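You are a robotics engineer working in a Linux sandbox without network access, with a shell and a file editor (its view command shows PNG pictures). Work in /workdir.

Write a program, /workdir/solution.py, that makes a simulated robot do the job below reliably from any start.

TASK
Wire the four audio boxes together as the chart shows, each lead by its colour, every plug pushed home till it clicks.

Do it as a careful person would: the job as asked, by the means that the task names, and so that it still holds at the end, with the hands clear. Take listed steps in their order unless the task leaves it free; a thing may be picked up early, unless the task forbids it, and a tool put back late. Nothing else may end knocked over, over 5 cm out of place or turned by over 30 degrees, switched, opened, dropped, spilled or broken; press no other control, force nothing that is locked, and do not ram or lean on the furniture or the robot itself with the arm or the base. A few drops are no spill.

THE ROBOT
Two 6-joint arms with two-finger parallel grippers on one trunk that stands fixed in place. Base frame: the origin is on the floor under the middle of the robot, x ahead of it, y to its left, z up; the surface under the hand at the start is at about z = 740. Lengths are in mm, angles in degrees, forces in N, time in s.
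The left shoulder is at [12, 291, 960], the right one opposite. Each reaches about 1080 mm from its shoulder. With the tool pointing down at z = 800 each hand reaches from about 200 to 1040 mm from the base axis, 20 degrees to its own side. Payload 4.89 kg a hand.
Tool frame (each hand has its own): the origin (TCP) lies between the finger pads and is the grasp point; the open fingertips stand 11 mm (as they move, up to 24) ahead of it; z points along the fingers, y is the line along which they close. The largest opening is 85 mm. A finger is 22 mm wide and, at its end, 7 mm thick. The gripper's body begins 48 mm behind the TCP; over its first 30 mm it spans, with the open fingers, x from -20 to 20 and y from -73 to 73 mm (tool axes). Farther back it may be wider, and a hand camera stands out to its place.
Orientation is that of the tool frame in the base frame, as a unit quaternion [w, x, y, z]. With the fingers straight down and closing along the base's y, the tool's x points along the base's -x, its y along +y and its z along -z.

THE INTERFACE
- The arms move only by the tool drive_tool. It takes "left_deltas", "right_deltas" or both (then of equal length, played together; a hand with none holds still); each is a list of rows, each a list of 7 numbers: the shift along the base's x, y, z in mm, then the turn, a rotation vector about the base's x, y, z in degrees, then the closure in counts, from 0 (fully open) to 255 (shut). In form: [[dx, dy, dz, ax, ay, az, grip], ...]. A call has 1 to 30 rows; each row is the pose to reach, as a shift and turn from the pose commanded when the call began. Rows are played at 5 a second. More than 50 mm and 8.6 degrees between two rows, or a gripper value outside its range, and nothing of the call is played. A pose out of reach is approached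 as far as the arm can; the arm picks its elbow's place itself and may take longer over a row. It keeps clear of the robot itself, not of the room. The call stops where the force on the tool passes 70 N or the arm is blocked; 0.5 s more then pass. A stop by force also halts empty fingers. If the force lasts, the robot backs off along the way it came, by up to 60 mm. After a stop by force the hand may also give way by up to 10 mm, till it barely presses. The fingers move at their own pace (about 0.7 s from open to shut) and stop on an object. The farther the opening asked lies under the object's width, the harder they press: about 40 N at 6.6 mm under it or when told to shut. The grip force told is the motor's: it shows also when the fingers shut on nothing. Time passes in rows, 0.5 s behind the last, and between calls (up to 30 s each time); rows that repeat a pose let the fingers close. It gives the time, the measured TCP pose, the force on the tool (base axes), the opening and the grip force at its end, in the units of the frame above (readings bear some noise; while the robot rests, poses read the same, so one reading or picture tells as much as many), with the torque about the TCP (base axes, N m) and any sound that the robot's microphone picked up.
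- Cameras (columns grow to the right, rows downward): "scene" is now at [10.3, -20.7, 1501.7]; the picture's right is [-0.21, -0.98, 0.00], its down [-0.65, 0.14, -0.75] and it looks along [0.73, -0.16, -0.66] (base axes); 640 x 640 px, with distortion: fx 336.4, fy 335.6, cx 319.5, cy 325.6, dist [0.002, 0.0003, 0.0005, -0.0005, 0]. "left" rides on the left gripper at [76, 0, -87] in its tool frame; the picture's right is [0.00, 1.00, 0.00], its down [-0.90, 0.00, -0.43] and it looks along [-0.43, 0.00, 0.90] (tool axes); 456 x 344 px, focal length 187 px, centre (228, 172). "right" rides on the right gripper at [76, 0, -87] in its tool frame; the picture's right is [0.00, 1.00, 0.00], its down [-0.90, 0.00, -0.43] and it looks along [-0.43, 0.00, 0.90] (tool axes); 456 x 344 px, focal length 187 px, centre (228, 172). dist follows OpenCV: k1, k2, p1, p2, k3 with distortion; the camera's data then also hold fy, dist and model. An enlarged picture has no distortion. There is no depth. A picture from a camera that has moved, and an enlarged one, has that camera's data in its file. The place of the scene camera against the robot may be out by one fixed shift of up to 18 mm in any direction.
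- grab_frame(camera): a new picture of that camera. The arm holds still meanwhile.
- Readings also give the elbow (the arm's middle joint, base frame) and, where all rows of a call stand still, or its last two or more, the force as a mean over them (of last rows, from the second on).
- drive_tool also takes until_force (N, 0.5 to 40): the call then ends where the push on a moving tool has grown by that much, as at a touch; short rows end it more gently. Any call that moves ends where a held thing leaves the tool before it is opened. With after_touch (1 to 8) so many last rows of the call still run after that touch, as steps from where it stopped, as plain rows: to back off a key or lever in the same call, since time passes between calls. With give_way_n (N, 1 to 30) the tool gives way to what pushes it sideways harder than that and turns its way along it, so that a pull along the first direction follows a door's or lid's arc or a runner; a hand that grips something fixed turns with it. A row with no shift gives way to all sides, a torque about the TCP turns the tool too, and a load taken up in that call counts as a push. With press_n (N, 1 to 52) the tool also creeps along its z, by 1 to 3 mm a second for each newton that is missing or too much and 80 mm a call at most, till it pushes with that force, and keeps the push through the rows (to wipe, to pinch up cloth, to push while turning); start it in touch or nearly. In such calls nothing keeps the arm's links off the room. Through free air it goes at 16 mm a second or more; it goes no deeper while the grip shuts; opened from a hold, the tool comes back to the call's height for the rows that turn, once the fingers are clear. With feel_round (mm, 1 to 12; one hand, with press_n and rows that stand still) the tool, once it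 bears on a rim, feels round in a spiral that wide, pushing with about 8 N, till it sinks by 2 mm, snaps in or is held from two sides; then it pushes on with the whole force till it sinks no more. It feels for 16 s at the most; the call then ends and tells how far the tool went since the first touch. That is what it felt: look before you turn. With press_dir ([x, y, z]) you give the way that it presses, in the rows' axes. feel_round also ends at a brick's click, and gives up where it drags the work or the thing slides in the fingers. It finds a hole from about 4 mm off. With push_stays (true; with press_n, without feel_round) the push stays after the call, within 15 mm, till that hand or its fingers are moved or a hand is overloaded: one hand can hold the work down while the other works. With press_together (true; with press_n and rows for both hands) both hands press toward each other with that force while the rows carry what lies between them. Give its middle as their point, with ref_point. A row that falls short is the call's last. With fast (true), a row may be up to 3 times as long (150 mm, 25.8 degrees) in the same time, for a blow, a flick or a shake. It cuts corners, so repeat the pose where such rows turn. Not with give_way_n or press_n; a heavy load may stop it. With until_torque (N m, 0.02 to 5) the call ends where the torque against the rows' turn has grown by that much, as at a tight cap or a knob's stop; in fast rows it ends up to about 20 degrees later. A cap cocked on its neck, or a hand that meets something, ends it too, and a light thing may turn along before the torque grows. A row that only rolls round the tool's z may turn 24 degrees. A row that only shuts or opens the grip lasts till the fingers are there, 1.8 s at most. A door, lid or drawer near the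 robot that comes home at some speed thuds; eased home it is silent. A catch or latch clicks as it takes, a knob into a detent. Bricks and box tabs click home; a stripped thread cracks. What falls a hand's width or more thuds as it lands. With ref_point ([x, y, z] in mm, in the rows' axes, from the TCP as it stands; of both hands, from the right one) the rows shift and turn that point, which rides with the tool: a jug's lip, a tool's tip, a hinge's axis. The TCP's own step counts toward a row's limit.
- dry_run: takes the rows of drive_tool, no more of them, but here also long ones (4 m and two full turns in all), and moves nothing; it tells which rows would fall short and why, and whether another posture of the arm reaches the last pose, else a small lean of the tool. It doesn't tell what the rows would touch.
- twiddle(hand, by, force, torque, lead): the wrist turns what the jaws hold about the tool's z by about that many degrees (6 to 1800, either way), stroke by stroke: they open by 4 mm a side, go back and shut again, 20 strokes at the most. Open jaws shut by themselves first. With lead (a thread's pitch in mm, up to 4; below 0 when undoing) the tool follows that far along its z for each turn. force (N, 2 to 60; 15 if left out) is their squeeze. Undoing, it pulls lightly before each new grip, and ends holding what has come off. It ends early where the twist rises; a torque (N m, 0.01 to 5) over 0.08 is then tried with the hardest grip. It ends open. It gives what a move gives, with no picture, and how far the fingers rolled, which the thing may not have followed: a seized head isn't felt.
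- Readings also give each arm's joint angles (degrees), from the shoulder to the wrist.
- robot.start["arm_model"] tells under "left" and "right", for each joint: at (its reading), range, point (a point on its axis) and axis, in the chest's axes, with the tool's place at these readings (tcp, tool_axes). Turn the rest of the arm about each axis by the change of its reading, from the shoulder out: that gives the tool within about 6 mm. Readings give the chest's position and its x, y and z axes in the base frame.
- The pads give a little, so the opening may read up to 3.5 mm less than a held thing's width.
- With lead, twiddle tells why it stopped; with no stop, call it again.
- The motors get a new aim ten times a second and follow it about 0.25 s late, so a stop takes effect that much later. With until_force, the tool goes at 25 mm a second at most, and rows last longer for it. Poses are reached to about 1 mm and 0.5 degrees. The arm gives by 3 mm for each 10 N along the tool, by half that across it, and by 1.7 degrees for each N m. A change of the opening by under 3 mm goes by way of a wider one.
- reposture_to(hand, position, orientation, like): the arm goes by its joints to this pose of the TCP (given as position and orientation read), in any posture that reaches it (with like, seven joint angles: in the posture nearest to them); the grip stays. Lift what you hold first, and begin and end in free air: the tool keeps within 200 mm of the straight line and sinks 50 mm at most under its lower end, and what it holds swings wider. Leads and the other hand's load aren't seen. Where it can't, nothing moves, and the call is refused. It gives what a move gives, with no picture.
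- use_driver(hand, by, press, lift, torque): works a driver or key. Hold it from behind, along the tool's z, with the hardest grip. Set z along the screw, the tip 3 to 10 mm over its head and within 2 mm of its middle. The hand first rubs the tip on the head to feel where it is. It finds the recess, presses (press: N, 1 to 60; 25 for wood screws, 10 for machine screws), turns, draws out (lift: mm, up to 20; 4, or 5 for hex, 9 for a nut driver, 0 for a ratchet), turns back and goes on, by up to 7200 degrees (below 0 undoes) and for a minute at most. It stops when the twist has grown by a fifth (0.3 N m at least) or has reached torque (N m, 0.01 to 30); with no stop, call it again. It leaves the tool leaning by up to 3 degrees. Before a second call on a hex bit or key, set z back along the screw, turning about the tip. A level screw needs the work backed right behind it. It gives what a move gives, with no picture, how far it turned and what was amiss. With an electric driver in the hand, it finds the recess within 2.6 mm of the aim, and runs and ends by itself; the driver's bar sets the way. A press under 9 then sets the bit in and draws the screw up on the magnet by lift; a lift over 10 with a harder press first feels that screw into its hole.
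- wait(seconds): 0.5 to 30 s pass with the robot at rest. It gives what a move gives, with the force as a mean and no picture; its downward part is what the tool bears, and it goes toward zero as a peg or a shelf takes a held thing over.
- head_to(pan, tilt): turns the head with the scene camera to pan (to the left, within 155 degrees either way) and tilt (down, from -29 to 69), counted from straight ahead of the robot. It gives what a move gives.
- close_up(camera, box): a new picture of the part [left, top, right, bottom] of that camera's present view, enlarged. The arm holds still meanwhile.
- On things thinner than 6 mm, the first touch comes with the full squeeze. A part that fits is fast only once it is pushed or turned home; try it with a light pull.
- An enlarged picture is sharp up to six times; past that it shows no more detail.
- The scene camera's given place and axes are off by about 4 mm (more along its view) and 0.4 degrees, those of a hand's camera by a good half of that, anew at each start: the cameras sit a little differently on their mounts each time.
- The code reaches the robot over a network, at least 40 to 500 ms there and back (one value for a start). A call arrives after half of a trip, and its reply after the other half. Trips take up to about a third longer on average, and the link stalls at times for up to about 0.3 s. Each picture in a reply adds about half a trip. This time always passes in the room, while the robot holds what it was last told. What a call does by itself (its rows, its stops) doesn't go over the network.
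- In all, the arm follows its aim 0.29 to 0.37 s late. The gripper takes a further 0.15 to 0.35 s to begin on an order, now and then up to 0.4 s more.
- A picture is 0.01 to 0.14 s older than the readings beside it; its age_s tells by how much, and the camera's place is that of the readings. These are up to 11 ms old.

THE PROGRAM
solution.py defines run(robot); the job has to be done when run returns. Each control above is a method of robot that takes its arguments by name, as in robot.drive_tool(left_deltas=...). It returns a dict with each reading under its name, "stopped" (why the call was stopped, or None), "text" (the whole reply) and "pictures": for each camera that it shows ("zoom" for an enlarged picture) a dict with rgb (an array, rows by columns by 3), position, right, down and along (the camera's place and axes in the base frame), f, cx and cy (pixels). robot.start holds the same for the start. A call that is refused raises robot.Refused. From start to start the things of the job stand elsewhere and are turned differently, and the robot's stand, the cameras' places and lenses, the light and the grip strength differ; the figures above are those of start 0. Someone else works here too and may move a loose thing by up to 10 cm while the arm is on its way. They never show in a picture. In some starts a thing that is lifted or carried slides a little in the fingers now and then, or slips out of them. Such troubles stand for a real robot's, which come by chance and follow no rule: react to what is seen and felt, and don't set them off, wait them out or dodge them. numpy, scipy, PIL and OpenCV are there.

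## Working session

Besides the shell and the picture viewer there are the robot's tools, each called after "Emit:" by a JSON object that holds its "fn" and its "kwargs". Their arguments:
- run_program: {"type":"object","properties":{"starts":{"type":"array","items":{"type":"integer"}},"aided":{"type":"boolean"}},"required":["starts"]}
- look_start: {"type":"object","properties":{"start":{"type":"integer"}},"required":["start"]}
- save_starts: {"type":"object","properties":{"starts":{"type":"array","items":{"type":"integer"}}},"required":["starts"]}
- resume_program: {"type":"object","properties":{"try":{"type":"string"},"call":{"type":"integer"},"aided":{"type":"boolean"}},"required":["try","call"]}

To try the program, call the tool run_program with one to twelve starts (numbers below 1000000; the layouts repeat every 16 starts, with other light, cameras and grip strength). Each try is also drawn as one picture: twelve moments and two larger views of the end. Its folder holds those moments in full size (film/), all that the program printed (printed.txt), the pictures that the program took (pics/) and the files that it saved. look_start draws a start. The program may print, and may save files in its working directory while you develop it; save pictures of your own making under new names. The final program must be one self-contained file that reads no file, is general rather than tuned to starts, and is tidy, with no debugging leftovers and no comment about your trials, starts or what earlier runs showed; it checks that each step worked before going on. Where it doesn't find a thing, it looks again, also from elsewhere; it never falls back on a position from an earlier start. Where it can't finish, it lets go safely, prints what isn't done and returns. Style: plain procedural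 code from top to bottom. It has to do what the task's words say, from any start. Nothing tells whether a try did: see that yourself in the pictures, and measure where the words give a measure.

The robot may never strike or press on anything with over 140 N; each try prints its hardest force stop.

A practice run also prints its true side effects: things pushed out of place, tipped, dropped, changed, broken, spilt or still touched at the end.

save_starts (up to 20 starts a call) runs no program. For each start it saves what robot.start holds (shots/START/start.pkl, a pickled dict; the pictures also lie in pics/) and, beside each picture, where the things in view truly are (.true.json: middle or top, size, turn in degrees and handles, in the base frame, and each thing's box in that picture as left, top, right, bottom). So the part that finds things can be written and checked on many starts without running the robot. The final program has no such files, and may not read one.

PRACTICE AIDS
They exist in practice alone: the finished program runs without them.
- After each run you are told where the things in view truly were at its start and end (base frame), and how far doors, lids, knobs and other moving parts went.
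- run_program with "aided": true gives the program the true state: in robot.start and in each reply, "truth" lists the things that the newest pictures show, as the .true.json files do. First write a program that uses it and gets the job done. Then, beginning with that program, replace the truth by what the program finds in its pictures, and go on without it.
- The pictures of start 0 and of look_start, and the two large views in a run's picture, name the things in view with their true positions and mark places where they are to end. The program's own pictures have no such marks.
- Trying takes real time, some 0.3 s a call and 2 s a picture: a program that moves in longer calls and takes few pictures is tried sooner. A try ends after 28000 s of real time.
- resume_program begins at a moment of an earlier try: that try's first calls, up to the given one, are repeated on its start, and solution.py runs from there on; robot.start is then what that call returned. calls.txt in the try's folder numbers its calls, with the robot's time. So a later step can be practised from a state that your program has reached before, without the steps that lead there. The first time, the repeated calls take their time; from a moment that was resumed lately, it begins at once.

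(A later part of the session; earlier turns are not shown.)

Emit:
{"fn": "run_program", "kwargs": {"starts": [108,109,110,111,112,113,114,115,116,117,118,119]}}

```text
start 108: the program ran to its end; ended at 855 s after 421 calls; force stops 0; side effects: none; picture: runs/031_start108/film.png
truly, at the start (base frame, mm): white signal lead middle [761.0, -10.0, 743.0]; white jack plug middle [858.0, -56.0, 746.0], turned -127.0 degrees; white jack plug middle [832.0, -91.0, 746.0], turned -127.0 degrees; red signal lead middle [856.0, 87.0, 743.0]; red jack plug middle [940.0, 19.0, 746.0], turned -140.0 degrees; red jack plug middle [906.0, -9.0, 746.0], turned -140.0 degrees; white signal lead middle [650.0, -123.0, 743.0]; white jack plug middle [729.0, -195.0, 746.0], turned -145.0 degrees; white jack plug middle [693.0, -221.0, 746.0], turned -145.0 degrees; red signal lead middle [707.0, -83.0, 743.0]; red jack plug middle [794.0, -146.0, 746.0], turned -138.0 degrees; red jack plug middle [761.0, -176.0, 746.0], turned -138.0 degrees; yellow power lead middle [447.0, -306.0, 743.0]; yellow power plug middle [562.0, -315.0, 746.0], turned -104.0 degrees; yellow power plug middle [551.0, -357.0, 746.0], turned -105.0 degrees; yellow power lead middle [546.0, -294.0, 742.0]
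truly, at the end (base frame, mm): white signal lead middle [885.0, -45.0, 755.0]; white jack plug middle [1004.0, -74.0, 766.0], turned -135.0 degrees; white jack plug middle [917.0, -151.0, 766.0], turned -137.0 degrees; red signal lead middle [873.0, -56.0, 756.0]; red jack plug middle [979.0, -99.0, 766.0], turned -135.0 degrees; red jack plug middle [890.0, -175.0, 766.0], turned -137.0 degrees; white signal lead middle [742.0, -193.0, 754.0]; white jack plug middle [863.0, -200.0, 766.0], turned -137.0 degrees; white jack plug middle [759.0, -319.0, 766.0], turned -135.0 degrees; red signal lead middle [734.0, -207.0, 754.0]; red jack plug middle [837.0, -224.0, 766.0], turned -137.0 degrees; red jack plug middle [733.0, -344.0, 766.0], turned -135.0 degrees; yellow power lead middle [578.0, -324.0, 753.0]; yellow power plug middle [701.0, -362.0, 766.0], turned -135.0 degrees; yellow power plug middle [610.0, -446.0, 766.0], turned -136.0 degrees; yellow power lead middle [653.0, -264.0, 753.0]
All twelve plugs have clicked and are seen home.

start 109: the program ran to its end; ended at 948 s after 431 calls; force stops 0; side effects: none; picture: runs/031_start109/film.png
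truly, at the start (base frame, mm): white signal lead middle [705.0, 20.0, 743.0]; white jack plug middle [789.0, -46.0, 746.0], turned -140.0 degrees; white jack plug middle [755.0, -74.0, 746.0], turned -140.0 degrees; red signal lead middle [716.0, 127.0, 743.0]; red jack plug middle [805.0, 66.0, 746.0], turned -136.0 degrees; red jack plug middle [774.0, 36.0, 746.0], turned -136.0 degrees; white signal lead middle [496.0, -164.0, 743.0]; white jack plug middle [603.0, -179.0, 746.0], turned -110.0 degrees; white jack plug middle [588.0, -221.0, 746.0], turned -110.0 degrees; red signal lead middle [591.0, -47.0, 743.0]; red jack plug middle [679.0, -109.0, 746.0], turned -137.0 degrees; red jack plug middle [647.0, -139.0, 746.0], turned -137.0 degrees; yellow power lead middle [453.0, -263.0, 743.0]; yellow power plug middle [491.0, -372.0, 746.0], turned -170.0 degrees; yellow power plug middle [448.0, -380.0, 746.0], turned -171.0 degrees; yellow power lead middle [399.0, -223.0, 745.0]
truly, at the end (base frame, mm): white signal lead middle [783.0, 3.0, 753.0]; white jack plug middle [898.0, -38.0, 766.0], turned -135.0 degrees; white jack plug middle [801.0, -106.0, 766.0], turned -135.0 degrees; red signal lead middle [758.0, -21.0, 755.0]; red jack plug middle [873.0, -63.0, 766.0], turned -135.0 degrees; red jack plug middle [776.0, -132.0, 766.0], turned -135.0 degrees; white signal lead middle [626.0, -153.0, 754.0]; white jack plug middle [750.0, -158.0, 766.0], turned -134.0 degrees; white jack plug middle [651.0, -271.0, 766.0], turned -137.0 degrees; red signal lead middle [613.0, -166.0, 751.0]; red jack plug middle [725.0, -183.0, 766.0], turned -135.0 degrees; red jack plug middle [624.0, -295.0, 766.0], turned -137.0 degrees; yellow power lead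 middle [471.0, -287.0, 751.0]; yellow power plug middle [591.0, -313.0, 766.0], turned -137.0 degrees; yellow power plug middle [508.0, -413.0, 766.0], turned -135.0 degrees; yellow power lead middle [557.0, -243.0, 758.0]
All twelve plugs have clicked and are seen home.

start 110: the program ran to its end; ended at 794 s after 438 calls; force stops 0; side effects: none; picture: runs/031_start110/film.png
truly, at the start (base frame, mm): white signal lead middle [654.0, 5.0, 743.0]; white jack plug middle [733.0, -68.0, 746.0], turned -145.0 degrees; white jack plug middle [697.0, -94.0, 746.0], turned -145.0 degrees; red signal lead middle [756.0, 83.0, 743.0]; red jack plug middle [846.0, 24.0, 746.0], turned -135.0 degrees; red jack plug middle [815.0, -7.0, 746.0], turned -135.0 degrees; white signal lead middle [523.0, -154.0, 743.0]; white jack plug middle [600.0, -229.0, 746.0], turned -146.0 degrees; white jack plug middle [563.0, -254.0, 746.0], turned -146.0 degrees; red signal lead middle [537.0, -76.0, 743.0]; red jack plug middle [626.0, -137.0, 746.0], turned -136.0 degrees; red jack plug middle [595.0, -167.0, 746.0], turned -136.0 degrees; yellow power lead middle [348.0, -334.0, 742.0]; yellow power plug middle [462.0, -357.0, 746.0], turned -112.0 degrees; yellow power plug middle [445.0, -397.0, 746.0], turned -112.0 degrees; yellow power lead middle [406.0, -224.0, 742.0]
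truly, at the end (base frame, mm): white signal lead middle [747.0, -34.0, 753.0]; white jack plug middle [863.0, -74.0, 766.0], turned -135.0 degrees; white jack plug middle [763.0, -145.0, 766.0], turned -137.0 degrees; red signal lead middle [721.0, -58.0, 755.0]; red jack plug middle [837.0, -99.0, 766.0], turned -135.0 degrees; red jack plug middle [737.0, -170.0, 766.0], turned -137.0 degrees; white signal lead middle [590.0, -195.0, 754.0]; white jack plug middle [711.0, -194.0, 766.0], turned -136.0 degrees; white jack plug middle [617.0, -318.0, 766.0], turned -135.0 degrees; red signal lead middle [576.0, -208.0, 754.0]; red jack plug middle [685.0, -219.0, 766.0], turned -137.0 degrees; red jack plug middle [592.0, -344.0, 766.0], turned -136.0 degrees; yellow power lead middle [439.0, -321.0, 751.0]; yellow power plug middle [558.0, -362.0, 765.0], turned -133.0 degrees; yellow power plug middle [470.0, -441.0, 766.0], turned -137.0 degrees; yellow power lead middle [505.0, -260.0, 754.0]
All twelve plugs have clicked and are seen home.

start 111: the program ran to its end; ended at 958 s after 425 calls; force stops 0; side effects: none; picture: runs/031_start111/film.png
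truly, at the start (base frame, mm): white signal lead middle [735.0, -113.0, 743.0]; white jack plug middle [840.0, -135.0, 746.0], turned -113.0 degrees; white jack plug middle [821.0, -175.0, 746.0], turned -117.0 degrees; red signal lead middle [840.0, -32.0, 743.0]; red jack plug middle [943.0, -64.0, 746.0], turned -119.0 degrees; red jack plug middle [921.0, -103.0, 746.0], turned -119.0 degrees; white signal lead middle [601.0, -225.0, 745.0]; white jack plug middle [697.0, -253.0, 748.0], turned 80.0 degrees; white jack plug middle [679.0, -295.0, 746.0], turned 43.0 degrees; red signal lead middle [651.0, -199.0, 747.0]; red jack plug middle [755.0, -211.0, 747.0], turned 88.0 degrees; red jack plug middle [741.0, -247.0, 747.0], turned 57.0 degrees; yellow power lead middle [446.0, -374.0, 742.0]; yellow power plug middle [559.0, -402.0, 746.0], turned -115.0 degrees; yellow power plug middle [540.0, -442.0, 746.0], turned -115.0 degrees; yellow power lead middle [516.0, -295.0, 742.0]
truly, at the end (base frame, mm): white signal lead middle [884.0, -115.0, 754.0]; white jack plug middle [1004.0, -144.0, 766.0], turned -134.0 degrees; white jack plug middle [914.0, -219.0, 766.0], turned -137.0 degrees; red signal lead middle [874.0, -125.0, 753.0]; red jack plug middle [979.0, -170.0, 766.0], turned -135.0 degrees; red jack plug middle [888.0, -244.0, 766.0], turned -138.0 degrees; white signal lead middle [749.0, -272.0, 759.0]; white jack plug middle [861.0, -268.0, 766.0], turned 43.0 degrees; white jack plug middle [759.0, -390.0, 766.0], turned 45.0 degrees; red signal lead middle [724.0, -298.0, 765.0]; red jack plug middle [835.0, -292.0, 766.0], turned 43.0 degrees; red jack plug middle [733.0, -415.0, 766.0], turned 45.0 degrees; yellow power lead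 middle [581.0, -395.0, 753.0]; yellow power plug middle [701.0, -433.0, 767.0], turned -136.0 degrees; yellow power plug middle [614.0, -519.0, 766.0], turned -136.0 degrees; yellow power lead middle [658.0, -331.0, 757.0]
All twelve plugs have clicked and are seen home.

start 112: the program ran to its end; ended at 785 s after 424 calls; force stops 0; side effects: none; picture: runs/031_start112/film.png
truly, at the start (base frame, mm): white signal lead middle [778.0, -10.0, 743.0]; white jack plug middle [856.0, -83.0, 746.0], turned -145.0 degrees; white jack plug middle [820.0, -108.0, 746.0], turned -145.0 degrees; red signal lead middle [775.0, 75.0, 743.0]; red jack plug middle [869.0, 23.0, 746.0], turned -131.0 degrees; red jack plug middle [841.0, -10.0, 746.0], turned -131.0 degrees; white signal lead middle [595.0, -138.0, 744.0]; white jack plug middle [697.0, -184.0, 746.0], turned -124.0 degrees; white jack plug middle [664.0, -214.0, 746.0], turned -123.0 degrees; red signal lead middle [694.0, -87.0, 743.0]; red jack plug middle [780.0, -153.0, 746.0], turned -139.0 degrees; red jack plug middle [746.0, -182.0, 746.0], turned -139.0 degrees; yellow power lead middle [481.0, -248.0, 742.0]; yellow power plug middle [544.0, -346.0, 746.0], turned -158.0 degrees; yellow power plug middle [504.0, -362.0, 746.0], turned -158.0 degrees; yellow power lead middle [506.0, -111.0, 742.0]
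truly, at the end (base frame, mm): white signal lead middle [841.0, -24.0, 755.0]; white jack plug middle [965.0, -29.0, 766.0], turned -131.0 degrees; white jack plug middle [883.0, -124.0, 766.0], turned -135.0 degrees; red signal lead middle [828.0, -30.0, 755.0]; red jack plug middle [941.0, -56.0, 766.0], turned -132.0 degrees; red jack plug middle [858.0, -149.0, 766.0], turned -135.0 degrees; white signal lead middle [708.0, -162.0, 754.0]; white jack plug middle [832.0, -175.0, 766.0], turned -135.0 degrees; white jack plug middle [723.0, -283.0, 766.0], turned -135.0 degrees; red signal lead middle [700.0, -176.0, 753.0]; red jack plug middle [807.0, -200.0, 766.0], turned -135.0 degrees; red jack plug middle [697.0, -309.0, 766.0], turned -135.0 degrees; yellow power lead middle [546.0, -278.0, 752.0]; yellow power plug middle [665.0, -327.0, 766.0], turned -135.0 degrees; yellow power plug middle [567.0, -400.0, 766.0], turned -140.0 degrees; yellow power lead middle [621.0, -225.0, 753.0]
All twelve plugs have clicked and are seen home.

start 113: the program ran to its end; ended at 2173 s after 1040 calls; force stops 0; side effects: none; picture: runs/031_start113/film.png
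truly, at the start (base frame, mm): white signal lead middle [690.0, -83.0, 744.0]; white jack plug middle [797.0, -72.0, 746.0], turned -95.0 degrees; white jack plug middle [792.0, -116.0, 746.0], turned -98.0 degrees; red signal lead middle [821.0, 75.0, 743.0]; red jack plug middle [911.0, 14.0, 746.0], turned -136.0 degrees; red jack plug middle [879.0, -16.0, 746.0], turned -136.0 degrees; white signal lead middle [569.0, -120.0, 744.0]; white jack plug middle [646.0, -191.0, 746.0], turned -144.0 degrees; white jack plug middle [618.0, -216.0, 746.0], turned -144.0 degrees; red signal lead middle [653.0, -58.0, 745.0]; red jack plug middle [729.0, -137.0, 747.0], turned -144.0 degrees; red jack plug middle [690.0, -157.0, 747.0], turned -149.0 degrees; yellow power lead middle [441.0, -316.0, 742.0]; yellow power plug middle [546.0, -366.0, 746.0], turned -126.0 degrees; yellow power plug middle [520.0, -402.0, 746.0], turned -126.0 degrees; yellow power lead middle [583.0, -191.0, 742.0]
truly, at the end (base frame, mm): white signal lead middle [794.0, -104.0, 759.0]; white jack plug middle [913.0, -78.0, 766.0], turned -125.0 degrees; white jack plug middle [847.0, -159.0, 766.0], turned -135.0 degrees; red signal lead middle [783.0, -79.0, 755.0]; red jack plug middle [893.0, -107.0, 766.0], turned -125.0 degrees; red jack plug middle [822.0, -184.0, 766.0], turned -136.0 degrees; white signal lead middle [672.0, -198.0, 753.0]; white jack plug middle [796.0, -210.0, 766.0], turned -135.0 degrees; white jack plug middle [688.0, -319.0, 766.0], turned -135.0 degrees; red signal lead middle [699.0, -205.0, 756.0]; red jack plug middle [662.0, -344.0, 766.0], turned 45.0 degrees; red jack plug middle [762.0, -144.0, 747.0], turned 128.0 degrees; yellow power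 lead middle [509.0, -327.0, 751.0]; yellow power plug middle [630.0, -363.0, 766.0], turned -135.0 degrees; yellow power plug middle [543.0, -449.0, 766.0], turned -135.0 degrees; yellow power lead middle [585.0, -296.0, 756.0]
Not finished, as a plug could not be put in. No plug has clicked home in: tone control socket 4, tone control socket 5.

start 114: the program ran to its end; ended at 785 s after 430 calls; force stops 0; side effects: none; picture: runs/031_start114/film.png
truly, at the start (base frame, mm): white signal lead middle [797.0, 38.0, 743.0]; white jack plug middle [860.0, -49.0, 746.0], turned -156.0 degrees; white jack plug middle [819.0, -67.0, 746.0], turned -156.0 degrees; red signal lead middle [891.0, 147.0, 743.0]; red jack plug middle [945.0, 54.0, 746.0], turned -162.0 degrees; red jack plug middle [903.0, 40.0, 746.0], turned -162.0 degrees; white signal lead middle [617.0, -146.0, 743.0]; white jack plug middle [706.0, -206.0, 746.0], turned -136.0 degrees; white jack plug middle [675.0, -236.0, 746.0], turned -136.0 degrees; red signal lead middle [724.0, -62.0, 743.0]; red jack plug middle [797.0, -142.0, 746.0], turned -150.0 degrees; red jack plug middle [759.0, -164.0, 746.0], turned -150.0 degrees; yellow power lead middle [405.0, -287.0, 742.0]; yellow power plug middle [520.0, -305.0, 746.0], turned -109.0 degrees; yellow power plug middle [506.0, -346.0, 746.0], turned -109.0 degrees; yellow power lead middle [544.0, -82.0, 743.0]
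truly, at the end (base frame, mm): white signal lead middle [855.0, -10.0, 754.0]; white jack plug middle [969.0, -38.0, 766.0], turned -135.0 degrees; white jack plug middle [883.0, -124.0, 766.0], turned -135.0 degrees; red signal lead middle [829.0, -35.0, 755.0]; red jack plug middle [943.0, -63.0, 766.0], turned -135.0 degrees; red jack plug middle [858.0, -149.0, 766.0], turned -135.0 degrees; white signal lead middle [705.0, -169.0, 753.0]; white jack plug middle [832.0, -175.0, 766.0], turned -135.0 degrees; white jack plug middle [722.0, -284.0, 766.0], turned -135.0 degrees; red signal lead middle [688.0, -182.0, 755.0]; red jack plug middle [807.0, -200.0, 766.0], turned -135.0 degrees; red jack plug middle [697.0, -309.0, 766.0], turned -135.0 degrees; yellow power lead middle [543.0, -281.0, 752.0]; yellow power plug middle [664.0, -328.0, 766.0], turned -134.0 degrees; yellow power plug middle [565.0, -403.0, 766.0], turned -137.0 degrees; yellow power lead middle [617.0, -229.0, 753.0]
All twelve plugs have clicked and are seen home.

start 115: the program ran to its end; ended at 1016 s after 494 calls; force stops 0; side effects: none; picture: runs/031_start115/film.png
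truly, at the start (base frame, mm): white signal lead middle [760.0, -34.0, 743.0]; white jack plug middle [844.0, -100.0, 746.0], turned -140.0 degrees; white jack plug middle [810.0, -128.0, 746.0], turned -140.0 degrees; red signal lead middle [838.0, 42.0, 743.0]; red jack plug middle [906.0, -41.0, 746.0], turned -152.0 degrees; red jack plug middle [867.0, -62.0, 746.0], turned -152.0 degrees; white signal lead middle [619.0, -208.0, 744.0]; white jack plug middle [707.0, -277.0, 746.0], turned -139.0 degrees; white jack plug middle [666.0, -298.0, 747.0], turned -138.0 degrees; red signal lead middle [718.0, -116.0, 743.0]; red jack plug middle [773.0, -209.0, 746.0], turned -161.0 degrees; red jack plug middle [731.0, -223.0, 746.0], turned -161.0 degrees; yellow power lead middle [485.0, -367.0, 742.0]; yellow power plug middle [563.0, -453.0, 746.0], turned -149.0 degrees; yellow power plug middle [525.0, -476.0, 746.0], turned -149.0 degrees; yellow power lead middle [554.0, -214.0, 744.0]
truly, at the end (base frame, mm): white signal lead middle [843.0, -68.0, 756.0]; white jack plug middle [959.0, -92.0, 766.0], turned -131.0 degrees; white jack plug middle [874.0, -183.0, 766.0], turned -136.0 degrees; red signal lead middle [822.0, -89.0, 753.0]; red jack plug middle [935.0, -119.0, 766.0], turned -132.0 degrees; red jack plug middle [848.0, -208.0, 766.0], turned -135.0 degrees; white signal lead middle [711.0, -231.0, 752.0]; white jack plug middle [823.0, -233.0, 766.0], turned -135.0 degrees; white jack plug middle [723.0, -354.0, 766.0], turned -135.0 degrees; red signal lead middle [703.0, -246.0, 752.0]; red jack plug middle [797.0, -258.0, 766.0], turned -136.0 degrees; red jack plug middle [698.0, -380.0, 766.0], turned -135.0 degrees; yellow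 power lead middle [544.0, -362.0, 752.0]; yellow power plug middle [665.0, -398.0, 766.0], turned -135.0 degrees; yellow power plug middle [579.0, -484.0, 766.0], turned -135.0 degrees; yellow power lead middle [625.0, -297.0, 757.0]
All twelve plugs have clicked and are seen home.

start 116: the program ran to its end; ended at 871 s after 476 calls; force stops 0; side effects: none; picture: runs/031_start116/film.png
truly, at the start (base frame, mm): white signal lead middle [791.0, 39.0, 743.0]; white jack plug middle [887.0, -9.0, 746.0], turned -129.0 degrees; white jack plug middle [859.0, -43.0, 746.0], turned -129.0 degrees; red signal lead middle [832.0, 97.0, 743.0]; red jack plug middle [940.0, 88.0, 746.0], turned -106.0 degrees; red jack plug middle [927.0, 46.0, 746.0], turned -106.0 degrees; white signal lead middle [647.0, -115.0, 743.0]; white jack plug middle [731.0, -181.0, 746.0], turned -140.0 degrees; white jack plug middle [698.0, -210.0, 746.0], turned -140.0 degrees; red signal lead middle [696.0, -48.0, 743.0]; red jack plug middle [798.0, -84.0, 746.0], turned -121.0 degrees; red jack plug middle [775.0, -121.0, 746.0], turned -121.0 degrees; yellow power lead middle [500.0, -237.0, 742.0]; yellow power plug middle [604.0, -288.0, 746.0], turned -127.0 degrees; yellow power plug middle [578.0, -323.0, 746.0], turned -127.0 degrees; yellow power lead middle [570.0, -176.0, 742.0]
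truly, at the end (base frame, mm): white signal lead middle [878.0, 29.0, 754.0]; white jack plug middle [1006.0, 12.0, 766.0], turned -127.0 degrees; white jack plug middle [909.0, -75.0, 766.0], turned -134.0 degrees; red signal lead middle [868.0, 17.0, 755.0]; red jack plug middle [984.0, -17.0, 766.0], turned -128.0 degrees; red jack plug middle [884.0, -101.0, 766.0], turned -135.0 degrees; white signal lead middle [732.0, -129.0, 755.0]; white jack plug middle [859.0, -127.0, 766.0], turned -134.0 degrees; white jack plug middle [753.0, -247.0, 766.0], turned -132.0 degrees; red signal lead middle [711.0, -147.0, 755.0]; red jack plug middle [834.0, -153.0, 766.0], turned -134.0 degrees; red jack plug middle [729.0, -274.0, 766.0], turned -132.0 degrees; yellow power lead middle [575.0, -259.0, 752.0]; yellow power plug middle [697.0, -293.0, 766.0], turned -132.0 degrees; yellow power plug middle [614.0, -378.0, 766.0], turned -135.0 degrees; yellow power lead middle [658.0, -189.0, 754.0]
All twelve plugs have clicked and are seen home.

start 117: the program ran to its end; ended at 983 s after 455 calls; force stops 0; side effects: none; picture: runs/031_start117/film.png
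truly, at the start (base frame, mm): white signal lead middle [752.0, 42.0, 743.0]; white jack plug middle [842.0, -14.0, 747.0], turned -134.0 degrees; white jack plug middle [814.0, -48.0, 746.0], turned -132.0 degrees; red signal lead middle [795.0, 44.0, 744.0]; red jack plug middle [902.0, 55.0, 746.0], turned -96.0 degrees; red jack plug middle [898.0, 10.0, 746.0], turned -96.0 degrees; white signal lead middle [631.0, -96.0, 743.0]; white jack plug middle [701.0, -177.0, 746.0], turned -151.0 degrees; white jack plug middle [662.0, -199.0, 746.0], turned -151.0 degrees; red signal lead middle [689.0, -30.0, 743.0]; red jack plug middle [762.0, -109.0, 746.0], turned -149.0 degrees; red jack plug middle [724.0, -132.0, 746.0], turned -149.0 degrees; yellow power lead middle [434.0, -313.0, 742.0]; yellow power plug middle [550.0, -324.0, 746.0], turned -106.0 degrees; yellow power plug middle [538.0, -366.0, 746.0], turned -106.0 degrees; yellow power lead middle [565.0, -226.0, 742.0]
truly, at the end (base frame, mm): white signal lead middle [845.0, -11.0, 754.0]; white jack plug middle [962.0, -21.0, 766.0], turned -138.0 degrees; white jack plug middle [882.0, -123.0, 766.0], turned -135.0 degrees; red signal lead middle [832.0, -22.0, 752.0]; red jack plug middle [935.0, -45.0, 766.0], turned -139.0 degrees; red jack plug middle [857.0, -149.0, 766.0], turned -135.0 degrees; white signal lead middle [709.0, -161.0, 753.0]; white jack plug middle [832.0, -175.0, 766.0], turned -135.0 degrees; white jack plug middle [722.0, -284.0, 766.0], turned -134.0 degrees; red signal lead middle [682.0, -186.0, 758.0]; red jack plug middle [806.0, -200.0, 766.0], turned -135.0 degrees; red jack plug middle [697.0, -309.0, 766.0], turned -135.0 degrees; yellow power lead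 middle [543.0, -291.0, 753.0]; yellow power plug middle [665.0, -328.0, 766.0], turned -135.0 degrees; yellow power plug middle [579.0, -413.0, 766.0], turned -135.0 degrees; yellow power lead middle [621.0, -235.0, 753.0]
All twelve plugs have clicked and are seen home.

start 118: the program ran to its end; ended at 908 s after 408 calls; force stops 0; side effects: none; picture: runs/031_start118/film.png
truly, at the start (base frame, mm): white signal lead middle [616.0, 22.0, 743.0]; white jack plug middle [717.0, -15.0, 746.0], turned -122.0 degrees; white jack plug middle [693.0, -52.0, 746.0], turned -122.0 degrees; red signal lead middle [681.0, 138.0, 743.0]; red jack plug middle [773.0, 81.0, 746.0], turned -134.0 degrees; red jack plug middle [742.0, 49.0, 746.0], turned -134.0 degrees; white signal lead middle [534.0, -100.0, 743.0]; white jack plug middle [605.0, -181.0, 746.0], turned -151.0 degrees; white jack plug middle [567.0, -202.0, 746.0], turned -151.0 degrees; red signal lead middle [575.0, -30.0, 743.0]; red jack plug middle [669.0, -83.0, 746.0], turned -132.0 degrees; red jack plug middle [640.0, -116.0, 746.0], turned -131.0 degrees; yellow power lead middle [268.0, -203.0, 742.0]; yellow power plug middle [384.0, -215.0, 746.0], turned -107.0 degrees; yellow power plug middle [371.0, -257.0, 746.0], turned -107.0 degrees; yellow power lead middle [425.0, -138.0, 742.0]
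truly, at the end (base frame, mm): white signal lead middle [740.0, 11.0, 755.0]; white jack plug middle [863.0, -3.0, 766.0], turned -135.0 degrees; white jack plug middle [777.0, -88.0, 766.0], turned -135.0 degrees; red signal lead middle [725.0, 3.0, 755.0]; red jack plug middle [837.0, -28.0, 766.0], turned -135.0 degrees; red jack plug middle [752.0, -114.0, 766.0], turned -135.0 degrees; white signal lead middle [599.0, -133.0, 754.0]; white jack plug middle [726.0, -139.0, 766.0], turned -135.0 degrees; white jack plug middle [617.0, -248.0, 766.0], turned -135.0 degrees; red signal lead middle [584.0, -145.0, 752.0]; red jack plug middle [701.0, -165.0, 766.0], turned -135.0 degrees; red jack plug middle [592.0, -273.0, 766.0], turned -135.0 degrees; yellow power lead middle [440.0, -244.0, 754.0]; yellow power plug middle [559.0, -292.0, 766.0], turned -136.0 degrees; yellow power plug middle [463.0, -368.0, 766.0], turned -141.0 degrees; yellow power lead middle [514.0, -193.0, 753.0]
All twelve plugs have clicked and are seen home.

start 119: the program ran to its end; ended at 1056 s after 476 calls; force stops 0; side effects: none; picture: runs/031_start119/film.png
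truly, at the start (base frame, mm): white signal lead middle [665.0, -101.0, 743.0]; white jack plug middle [767.0, -132.0, 746.0], turned -119.0 degrees; white jack plug middle [746.0, -170.0, 746.0], turned -119.0 degrees; red signal lead middle [831.0, 16.0, 743.0]; red jack plug middle [906.0, -62.0, 746.0], turned -148.0 degrees; red jack plug middle [868.0, -85.0, 746.0], turned -148.0 degrees; white signal lead middle [529.0, -206.0, 743.0]; white jack plug middle [629.0, -244.0, 746.0], turned -123.0 degrees; white jack plug middle [605.0, -281.0, 746.0], turned -123.0 degrees; red signal lead middle [651.0, -170.0, 743.0]; red jack plug middle [741.0, -229.0, 746.0], turned -135.0 degrees; red jack plug middle [710.0, -260.0, 746.0], turned -135.0 degrees; yellow power lead middle [362.0, -349.0, 742.0]; yellow power plug middle [471.0, -391.0, 746.0], turned -122.0 degrees; yellow power plug middle [447.0, -428.0, 746.0], turned -122.0 degrees; yellow power lead middle [494.0, -350.0, 742.0]
truly, at the end (base frame, mm): white signal lead middle [825.0, -111.0, 756.0]; white jack plug middle [942.0, -135.0, 766.0], turned -134.0 degrees; white jack plug middle [847.0, -230.0, 766.0], turned -135.0 degrees; red signal lead middle [799.0, -137.0, 753.0]; red jack plug middle [917.0, -161.0, 766.0], turned -135.0 degrees; red jack plug middle [822.0, -255.0, 766.0], turned -135.0 degrees; white signal lead middle [672.0, -260.0, 753.0]; white jack plug middle [796.0, -281.0, 766.0], turned -135.0 degrees; white jack plug middle [684.0, -379.0, 766.0], turned -136.0 degrees; red signal lead middle [649.0, -282.0, 756.0]; red jack plug middle [771.0, -306.0, 766.0], turned -135.0 degrees; red jack plug middle [658.0, -405.0, 766.0], turned -136.0 degrees; yellow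 power lead middle [504.0, -394.0, 753.0]; yellow power plug middle [625.0, -422.0, 766.0], turned -135.0 degrees; yellow power plug middle [543.0, -519.0, 766.0], turned -135.0 degrees; yellow power lead middle [586.0, -341.0, 753.0]
All twelve plugs have clicked and are seen home.
```

```bash
cd /workdir && cat p_plug.py p_arm.py
```

```text
# ---------------------------------------------------------------- plugs and cords

def ramp(value, low, high):
    return np.clip((value - low) / (high - low), 0.0, 1.0)


def paint_layers(view):
    """Soft masks of the picture, judged against the wood nearby: white, red, yellow, black, and any grey."""
    if "layers" not in view:
        logs = np.log(cv2.GaussianBlur(view["rgb"], (0, 0), 0.6) + 4)
        warm, gold = logs[..., 0] - logs[..., 1] - view["cast"][0], logs[..., 1] - logs[..., 2] - view["cast"][1]
        bright = logs[..., 1] > max(np.log(50), np.percentile(logs[..., 1], 85) - 0.6)
        wooden = (bright & (warm + gold > 0.14) & (warm < 0.4) & (gold < 0.6)).astype(np.float32)
        weight = cv2.blur(wooden, (71, 71)) + 0.02

        def nearby(image):
            usual = np.median(image[wooden > 0] if wooden.any() else image)
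            return (cv2.blur(np.float32(image * wooden), (71, 71)) + 0.02 * usual) / weight

        level = logs[..., 1] - nearby(logs[..., 1])
        tint = (warm + gold) / np.clip(nearby(warm + gold), 0.18, 0.4)
        grey = ramp(tint, 0.6, 0.35) * ramp(warm + gold, -0.4, -0.25)
        view["layers"] = np.dstack([
            grey * ramp(level, -0.45, -0.2),
            ramp(warm - 0.5 * np.maximum(gold - 0.2, 0), 0.4, 0.7) * ramp(level + warm, -1.0, -0.7),
            ramp(gold - nearby(gold), 0.25, 0.5) * ramp(warm, 0.5, 0.35) * ramp(level, -0.9, -0.6),
            ramp(level + np.maximum(warm, 0), -0.6, -1.0),
            grey]).astype(np.float32)
    return view["layers"]


def paints_at(view, points):
    return sample(view, points, paint_layers(view))


def merged(views, corner, yaw, size):
    """Joins pictures from one eye into a picture of the table as from above, the later ones over the earlier.
    It begins at a corner, has the heading yaw upward and spans size (mm)."""
    eye, scale = views[0]["p"], 1.5
    axes = np.column_stack([heading(yaw - 90), -heading(yaw), -UP])
    offset = (corner - eye) @ axes
    right, down = np.meshgrid(*[(np.arange(int(side * scale)) + 0.5) / scale for side in size])
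    points = corner + right[..., None] * axes[:, 0] + down[..., None] * axes[:, 1]
    layers = np.zeros(right.shape + (5,), np.float32)
    for view in views:
        seen = in_view(view, points, 2)
        layers[seen] = paints_at(view, points[seen])
    return {"rgb": layers, "layers": layers, "p": eye, "R": axes, "f": scale * offset[2], "fy": scale * offset[2],
            "cx": -scale * offset[0], "cy": -scale * offset[1], "dist": None}


def without(view, plug, cord):
    """The view with one plug and its cord wiped out, so that only other things are left."""
    own, radius = COLOURS.index(plug["colour"]), PLUGS[plug["colour"]]["radius"]
    layers = paint_layers(view).copy()
    side = unit(np.cross(UP, plug["axis"]))
    angles = np.radians(np.arange(0, 360, 15))[:, None]
    ring = np.cos(angles) * side + np.sin(angles) * np.cross(plug["axis"], side)
    tip = BODY_FRONT + PLUGS[plug["colour"]]["pin"]
    for ends, width, wiped in (((BODY_RIM - 3.5, BODY_FRONT + 1), radius + 1.3, [own, 3]),
                               ((PLUG_TAIL - 2, BODY_RIM), 5.2, [own, 3]), ((BODY_FRONT, tip + 2), 4.6, [0, 3])):
        points = np.vstack([plug["at"] + end * plug["axis"] + width * ring for end in ends])
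        mask = np.zeros(layers.shape[:2], np.uint8)
        cv2.fillConvexPoly(mask, cv2.convexHull(project(view, points).astype(np.int32)), 1)
        layers[..., wiped] *= 1 - mask[..., None]
    thickness = int(7.5 * view["f"] / ((cord[0] - view["p"]) @ view["R"][:, 2]))
    mask = cv2.polylines(np.zeros_like(mask), [project(view, cord).astype(np.int32)], False, 1, thickness)
    layers[..., [own, 3]] *= 1 - mask[..., None]
    return dict(view, layers=layers)


def showing(paints, layer):
    """The share of a patch that shows a layer, counting in part what a cord of another colour hides."""
    hidden = paints[..., [other for other in range(3) if other != layer]].sum(-1)
    return np.minimum(paints[..., layer] + 0.75 * hidden, np.minimum(1.8 * paints[..., layer], 1.0))


def plug_scores(view, colour, middles, yaws):
    """How well a level plug fits the pictures for each middle and heading (about 2 at best)."""
    radius, own = PLUGS[colour]["radius"], COLOURS.index(colour)
    sight = unit(view["p"] - middles.mean(0))
    axes = np.array([heading(yaw) for yaw in yaws])
    sides = np.cross(axes, sight)
    sides /= np.linalg.norm(sides, axis=1)[:, None]
    fronts = np.cross(sides, axes)

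    def mean(along, across, lift):
        spots = np.array([(a, b) for a in along for b in across])
        offsets = spots[:, 0, None] * axes[:, None] + spots[:, 1, None] * sides[:, None] + lift * fronts[:, None]
        return paints_at(view, middles[:, None, None] + offsets).mean(2)

    body = showing(mean((-11, -6, 0, 6, 11), (2 - radius, 0, radius - 2), 2.0), own)
    flanks = mean((-9, 0, 9), (-radius - 3, radius + 3), 0.0)[..., own]
    relief = mean((-18, -20, -21.5), (-1, 1), 2.0)[..., 3]
    cord = mean((-27, -30), (0,), 0.0)[..., own]
    pin = mean((21, 23), (-1, 1), 1.0)
    shoulders = mean((21, 24), (-radius, radius), 0.0)[..., own]
    metal = pin[..., 4] - (0 if colour == "white" else pin[..., own])
    return body * (1.0 + 0.7 * relief + 0.15 * cord + 0.2 * metal) - 0.4 * flanks - 0.3 * shoulders


def best_plug(view, colour, near, reach, yaws):
    """The plug that fits best within reach of a place: its colour, middle, axis and score."""
    for step, span in ((2.0, reach), (0.7, 2.1)):
        dx, dy = np.meshgrid(*[np.arange(-span, span + 0.01, step)] * 2)
        middles = near + np.column_stack([dx.ravel(), dy.ravel(), np.zeros(dx.size)])
        scores = plug_scores(view, colour, middles, yaws)
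        i, j = np.unravel_index(scores.argmax(), scores.shape)
        near, yaws, yaw = middles[i], yaws[j] + np.arange(-8, 8.1, 2), yaws[j]
    return {"colour": colour, "at": near, "axis": heading(yaw), "score": float(scores.max())}


def find_plugs(view, grid, allowed, table):
    """The plugs that lie on a millimetre grid of table points."""
    disc = cv2.getStructuringElement(cv2.MORPH_ELLIPSE, (11, 11)).astype(np.float32)
    paints = paints_at(view, grid * [1, 1, 0] + (table + 6.5) * UP)
    on_wood = cv2.blur(paints.max(2), (51, 51)) < 0.72
    plugs = []
    for own, colour in enumerate(COLOURS):
        points = grid * [1, 1, 0] + (table + PLUGS[colour]["radius"]) * UP
        solid = cv2.filter2D(np.ascontiguousarray(paints[..., own]), -1, disc / disc.sum())
        sparse = cv2.blur(solid, (51, 51)) < 0.45
        solid = np.where(allowed & sparse & on_wood & (solid > 0.7), cv2.GaussianBlur(solid, (0, 0), 4), 0)
        for _ in range(20):
            spot = np.unravel_index(solid.argmax(), solid.shape)
            if solid[spot] == 0:
                break
            plug = best_plug(view, colour, points[spot], 10, np.arange(0, 360, 10.0))
            cv2.circle(solid, spot[::-1], 9, 0, -1)
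            if plug["score"] > 1.25:
                plugs.append(plug)
                offsets = points - plug["at"]
                solid[(np.abs(offsets @ plug["axis"]) < 18) & (np.abs(offsets @ np.cross(UP, plug["axis"])) < 9)] = 0
    return plugs


def tail_on_table(view, plug, table):
    """Where a plug's cord begins and its heading (radians), as it shows against the table."""
    line = plug["at"] + np.outer([PLUG_TAIL, PLUG_TAIL - 10], plug["axis"]) - view["p"]
    line = view["p"] + line * ((table + 4 - view["p"][2]) / line[:, 2:])
    return line[0], np.radians(yaw_of(line[1] - line[0]))


def cord_ends(view, start, table):
    """Follows the cord from a plug. Gives the places at which it may end, with their headings and costs."""
    own, length, step = COLOURS.index(start["colour"]), PLUGS[start["colour"]]["cord"], 4.0
    place, angle = tail_on_table(view, start, table)
    places, angles, costs, ends = place[None], np.array([angle]), np.zeros(1), []
    bends = np.radians([-27, -17, -9, -4, 0, 4, 9, 17, 27])
    for count in range(1, int((length + 50) / step)):
        angles = (angles[:, None] + bends).ravel()
        moves = step * np.column_stack([np.cos(angles), np.sin(angles), np.zeros(len(angles))])
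        places = np.repeat(places, len(bends), 0) + moves
        paints = paints_at(view, places[:, None] - moves[:, None] * np.array([0, 0.5])[:, None]).mean(1)
        missing = np.clip(1 - 1.4 * paints[:, own] - 0.6 * np.delete(paints[:, :3], own, 1).max(1), 0, 1)
        costs = (costs[:, None] + 2.0 * bends ** 2).ravel() + missing
        order = np.argsort(costs)
        cells = np.round(np.column_stack([places[order, :2] / 2, np.degrees(angles[order]) % 360 / 12]))
        keep = order[np.sort(np.unique(cells @ [1e6, 1e2, 1], return_index=True)[1])[:500]]
        places, angles, costs = places[keep], angles[keep], costs[keep]
        ends.append((places, angles, costs + max(abs(count * step - length) - 25, 0) / 4))
    return [np.concatenate(column) for column in zip(*ends)]


def end_cost(view, ends, plug, table):
    """How badly a plug fits as the far end of a followed cord (30 at most)."""
    places, angles, costs = ends
    tail, way = tail_on_table(view, plug, table)
    return min((costs + np.linalg.norm(places - tail, axis=1) / 4 + 3 * (1 + np.cos(angles - way))).min(), 30)


def plugs_at_ends(view, ends, colour, table):
    """The plugs that fit best at the likeliest ends of a followed cord, however little of them shows."""
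    places, angles, costs = ends
    middles = places - PLUG_TAIL * np.column_stack([np.cos(angles), np.sin(angles), np.zeros(len(angles))])
    middles[:, 2] = table + PLUGS[colour]["radius"]
    yaws, totals = np.round(np.degrees(angles) / 15) % 24 * 15, np.full(len(costs), np.inf)
    likely = costs < costs.min() + 10
    for yaw in np.unique(yaws[likely]):
        chosen = likely & (yaws == yaw)
        totals[chosen] = costs[chosen] - 8 * plug_scores(view, colour, middles[chosen], [yaw])[:, 0]
    plugs = []
    while len(plugs) < 3 and totals.min() < np.inf:
        best = totals.argmin()
        plugs.append(best_plug(view, colour, middles[best], 4, yaws[best] + np.arange(-10, 11, 5)))
        totals[np.linalg.norm(middles - middles[best], axis=1) < 15] = np.inf
    return plugs


def outline_circles(colour):
    """A plug's outline as seen from behind, as circles round its axis. For each: its place along the axis,
    its radius, the outline's normal there (degrees from the axis in the picture) and the layer inside."""
    radius, own = PLUGS[colour]["radius"], COLOURS.index(colour)
    front = [(BODY_FRONT - 0.5, radius - 0.1, angle, own) for angle in (3, 9, 16, 24, 33, 43, 54)]
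    flank = [(along, radius, 88, own) for along in np.linspace(BODY_RIM, BODY_FRONT - 2, 7)]
    rear = [(BODY_RIM, radius, angle, own) for angle in (97, 104, 111, 118)]
    relief = [(RELIEF[0], RELIEF[1], angle, 3) for angle in (6, 20, 40, 65)]
    cone = [(RELIEF[0] + t * (RELIEF[2] - RELIEF[0]), RELIEF[1] + t * (RELIEF[3] - RELIEF[1]), 98, 3)
            for t in (0.4, 0.65, 0.9)]
    half = np.array(front + flank + rear + relief + cone)
    return np.vstack([half, half * [1, 1, -1, 1]])


def outline_pixels(view, plug, circles, normals):
    """The outermost pixel of each circle along its normal."""
    side = unit(np.cross(UP, plug["axis"]))
    angles = np.radians(np.arange(0, 360, 3))[:, None]
    out = np.cos(angles) * side + np.sin(angles) * np.cross(plug["axis"], side)
    pixels = project(view, plug["at"] + circles[:, 0, None, None] * plug["axis"] + circles[:, 1, None, None] * out)
    return pixels[np.arange(len(circles)), (pixels * normals[:, None]).sum(2).argmax(1)]


def outline_edges(view, plug, circles, reach):
    """The picture's edges within reach (mm) of a plug's outline: pixels, outward normals, which were found."""
    ahead = np.diff(project(view, [plug["at"], plug["at"] + plug["axis"]]), axis=0)[0]
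    angles = np.radians(yaw_of(ahead) + circles[:, 2])
    normals = np.column_stack([np.cos(angles), np.sin(angles)])
    pixels = outline_pixels(view, plug, circles, normals)
    scale = view["f"] / ((plug["at"] - view["p"]) @ view["R"][:, 2])
    depths = np.arange(-reach - 1.2, reach + 1.21, 0.05)
    lines = (pixels[:, None] + normals[:, None] * (depths * scale)[:, None] - 0.5).astype(np.float32)
    shades = cv2.remap(cv2.GaussianBlur(view["rgb"], (0, 0), 0.7), lines, None, cv2.INTER_CUBIC)
    paint = cv2.remap(paint_layers(view), lines, None, cv2.INTER_LINEAR)
    paint = ndimage.uniform_filter1d(paint[np.arange(len(circles)), :, circles[:, 3].astype(int)], 15, axis=1)
    slope = np.linalg.norm(shades[:, 28:-20] - shades[:, 20:-28], axis=2)
    slope = ndimage.gaussian_filter1d(slope, 1.5, axis=1)
    strength = slope * (0.15 + paint[:, 8:-40]) * (1.3 - paint[:, 40:-8])
    strength[slope < ndimage.maximum_filter1d(slope, 7, axis=1)] = 0
    strength[:, [0, -1]] = 0
    found = pixels + normals * (depths[24:-24][strength.argmax(1)] * scale)[:, None]
    return found, normals, (strength.max(1) > 5) / scale


def fit_plug(view, guess, trust, held=False):
    """Fits a plug's outline to a picture. trust: the guess's spread ahead, sideways, up (mm) and in
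    heading and tilt (degrees). Gives the plug, with the share of its outline that agrees as "fit"."""
    side = unit(np.cross(UP, guess["axis"]))
    frame = np.array([guess["axis"], side, np.cross(guess["axis"], side)])
    circles = outline_circles(guess["colour"])
    if held:
        circles = circles[(np.abs(circles[:, 2]) < 80) | (circles[:, 3] == 3)]

    def posed(x):
        return dict(guess, at=guess["at"] + x[:3] @ frame, axis=unit(np.r_[1, np.tan(np.radians(x[3:]))] @ frame))

    x = np.zeros(5)
    for reach in (3.0, 1.8, 1.0, 0.6):
        found, normals, to_mm = outline_edges(view, posed(x), circles, reach)

        def misfit(y):
            return ((outline_pixels(view, posed(y), circles, normals) - found) * normals).sum(1) * to_mm

        def weighed(y):
            errors = misfit(y) / (0.3 * reach)
            return np.r_[np.sign(errors) * np.sqrt(np.log1p(errors ** 2)), y / trust]

        x = least_squares(weighed, x, max_nfev=25).x
    return dict(posed(x), fit=float(((to_mm > 0) & (np.abs(misfit(x)) < 0.3)).mean()))


# ---------------------------------------------------------------- arms

def pose_in(reply, hand):
    w, x, y, z = reply[hand + "_orientation"]
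    return np.array(reply[hand + "_position"], float), Rotation.from_quat([x, y, z, w]).as_matrix()


def pose_of(job, hand):
    return pose_in(job["now"], hand)


def poses_along(start, waypoints, step):
    """Poses a row apart on straight lines through the waypoints (place, axes and maybe a step of its own)."""
    poses = [start]
    for place, axes, *own_step in waypoints:
        last_place, last_axes = poses[-1]
        swing = Rotation.from_matrix(axes @ last_axes.T).as_rotvec()
        count = int(max(np.linalg.norm(place - last_place) / min(own_step + [step]),
                        np.degrees(np.linalg.norm(swing)) / 8)) + 1
        for share in np.arange(1, count + 1) / count:
            poses.append((last_place + share * (place - last_place),
                          Rotation.from_rotvec(share * swing).as_matrix() @ last_axes))
    return poses[1:]


def as_rows(start, poses, grip):
    return [(place - start[0]).tolist() + Rotation.from_matrix(axes @ start[1].T).as_rotvec(degrees=True).tolist()
            + [grip] for place, axes in poses]


def drive(job, hand, waypoints, step=48.0, opening=None, rest=1, **options):
    """Moves a hand through the waypoints. Tells whether it went all the way."""
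    if opening is not None:
        job["grip"][hand] = round(255 * (1 - opening / 85))
    start = pose_of(job, hand)
    poses = poses_along(start, waypoints, step)
    poses += poses[-1:] * rest
    for first in range(0, len(poses), 30):
        rows = as_rows(start, poses[first:first + 30], job["grip"][hand])
        job["now"] = job["robot"].drive_tool(**{hand + "_deltas": rows}, **options)
        job["clicked"] |= "snap" in job["now"]["text"] or "click" in str(job["now"].get("heard"))
        if job["now"]["stopped"]:
            say(job, "   stop:", job["now"]["stopped"][11:90], options)  # dbg
            return False
        start = poses[:first + 30][-1]
        if np.linalg.norm(pose_of(job, hand)[0] - start[0]) > 12 and "press_n" not in options: say(job, "   off", (pose_of(job, hand)[0] - start[0]).round(), job["now"]["text"][:300].split("clock")[0])  # dbg
    return True


def nudge(job, hand, shift, **options):
    place, axes = pose_of(job, hand)
    return drive(job, hand, [(place + shift, axes)], **options)


def ease_to(job, hand, *places):
    """Shifts a hand from place to place among the leads. Tells whether it got there without a snag."""
    return drive(job, hand, [(place, pose_of(job, hand)[1]) for place in places], step=8, rest=0, until_force=SNAG)


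def set_fingers(job, hand, opening):
    """Opens or shuts the fingers where the hand is, and gives the width that they come to."""
    nudge(job, hand, np.zeros(3), opening=opening, rest=2 if opening else 3)
    return job["now"][hand + "_grip_width"]


def usable_hands(job):
    return [hand for hand in PARKED if hand in job["mounts"]]


def shoulder_of(job, hand):
    return np.add(job["robot"].start["chest position"], job["robot"].start["arm_model"][hand]["point"][0])


def stretch(job, hand, place, axes):
    """How far the arm's first wrist joint is from its shoulder at this pose; about 815 is a straight arm."""
    side = 1 if hand == "right" else -1
    wrist = place - 242 * axes[:, 2] - shoulder_of(job, hand)
    across = heading(yaw_of(wrist) + 90 - side * np.degrees(np.arcsin(min(134 / np.hypot(*wrist[:2]), 1))))
    return float(np.linalg.norm(wrist - 100 * unit(np.cross(axes[:, 2], across)) - 134 * side * across))


def nearest_hand(job, place):
    return min(usable_hands(job), key=lambda hand: stretch(job, hand, place, tool_axes(row_yaw(job), 22)))


def within_reach(job, hand, place, axes):
    """The pose, drawn toward the hand's shoulder as far as needed to leave the arm a little bent."""
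    toward = heading(yaw_of(shoulder_of(job, hand) - place))
    for _ in range(30):
        if stretch(job, hand, place, axes) > 790:
            place = place + 10 * toward
    return place, axes


def overhead(job, hand, place):
    """A pose high over the leads near a place, well clear of the boxes and the chart."""
    place = place - heading(row_yaw(job)) * max(110 - distance_out(job, place), 0)
    return within_reach(job, hand, np.r_[place[:2], job["table"] + 230], tool_axes(row_yaw(job), 20))


def park(job):
    """Takes the empty hands up and out of the head camera's way."""
    for hand, parked in 3 * list(PARKED.items()):
        place = pose_of(job, hand)[0]
        if np.linalg.norm(place - parked) > 20 and hand not in job["caught"]:
            low = job["boxes"] and place[2] < job["table"] + 180
            drive(job, hand, ([overhead(job, hand, place)] if low else []) + [(parked, tool_axes(0, 0))], rest=0)


def slacken(job, hand, least):
    """Goes a little the way that a cord pulls the hand, where it pulls with more than the least force."""
    job["now"] = job["robot"].wait(seconds=0.5)
    pull = np.multiply(job["now"][hand + "_force"], [1, 1, 0])
    say(job, "   pull", job["now"][hand + "_force"]) if np.linalg.norm(pull) > least else 0  # dbg
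    if np.linalg.norm(pull) > least:
        way = unit(pull + 0.5 * heading(row_yaw(job)) * (distance_out(job, pose_of(job, hand)[0]) > 50))
        nudge(job, hand, 14 * way, step=5, rest=0, until_force=6)


def shake_off(job, hand, aside):
    """Backs a hand out of a cord that is wedged in its fingers, opening them wide where there is room."""
    for _ in range(2):
        place, axes = pose_of(job, hand)
        if room_for_hand(job, place, axes, 85) > 0:
            set_fingers(job, hand, 85)
        ease_to(job, hand, place + 25 * heading(yaw_of(axes[:, 1]) + 90 + aside))


def let_go(job, hand, opening=23):
    """Opens the fingers a little and lifts them out of the leads. A cord that comes up with them is given slack
    or shaken off; a hand that stays caught is left where it is."""
    set_fingers(job, hand, opening)
    slacken(job, hand, 2.0)
    low, axes = pose_of(job, hand)
    waypoints = [(low - 15 * axes[:, 2], axes)]
    for aside in (None, 0, None, 70, None, -70, None, 180, None, 0, None):
        place = waypoints[0][0] if waypoints else pose_of(job, hand)[0]
        waypoints.append(within_reach(job, hand, np.r_[place[:2], job["table"] + 200], axes))
        if drive(job, hand, waypoints, step=10, rest=2, until_force=2.5) \
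                and np.linalg.norm(job["now"][hand + "_force"]) < 4:
            return
        job["robot"].close_up(camera=hand, box=[57, 86, 399, 344])  # dbg
        waypoints = []
        if aside is None:
            slacken(job, hand, 0.0)
        nudge(job, hand, -UP * np.clip(pose_of(job, hand)[0][2] - low[2] - 5, 0, 15), step=8)
        if aside is not None:
            shake_off(job, hand, aside)
    job["caught"].add(hand)


def in_reach(job, hand, poses):
    rows = as_rows(pose_of(job, hand), poses, job["grip"][hand])
    try:
        text = job["robot"].dry_run(**{hand + "_deltas": rows})["text"]
        "fall short" in text and say(job, "   refused", text[:170])  # dbg
        return "fall short" not in text
    except job["robot"].Refused:
        return False


def room_for_hand(job, place, axes, opening, own=None):
    """The least distance from the gripper and its camera to the boxes and to the seated plugs with their tails."""
    half = opening / 2
    profile = np.array([[-69, 20, 65], [-48, 20, half + 42], [-27, 16, half + 31], [-15, 16, half + 24],
                        [-6, 13, half + 19], [4, 11, half + 14], [12, 11, half + 7.5], [FINGERTIP, 11, half + 7.5]])
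    points = [[a * x, b * y, z] for z, x, y in profile for a in (-1, 1) for b in (-1, 0, 1)]
    points += [HAND_CAMERA + [x, y, 12] for x in (-20, 20) for y in (-22, 22)]
    points = place + np.array(points) @ axes.T
    room = 99.0
    for name, pose in job["boxes"].items():
        local = (points - [pose[0], pose[1], job["table"]]) @ turn(UP, pose[2]) - [BOX_DEPTH / 2, 0, 0]
        size = [BOX_DEPTH / 2, (len(BOXES[name]) - 1) * SOCKET_STEP / 2 + BOX_MARGIN, BOX_HEIGHT]
        room = min(room, (np.abs(local) - size).max(1).min())
    out = np.arange(0, 56, 3.0)
    for socket in job["seated"] - {own}:
        middle, way = socket_pose(job, socket)
        x, y, z = ((middle - np.outer(out, way) - place) @ axes).T
        gaps = np.max([np.abs(x) - np.interp(z, profile[:, 0], profile[:, 1]), z - FINGERTIP,
                       np.abs(y) - np.interp(z, profile[:, 0], profile[:, 2])], axis=0)
        room = min(room, (gaps - np.interp(out, (28, 32, 38), (7, 4, 2.5))).min())
    return float(room)
```

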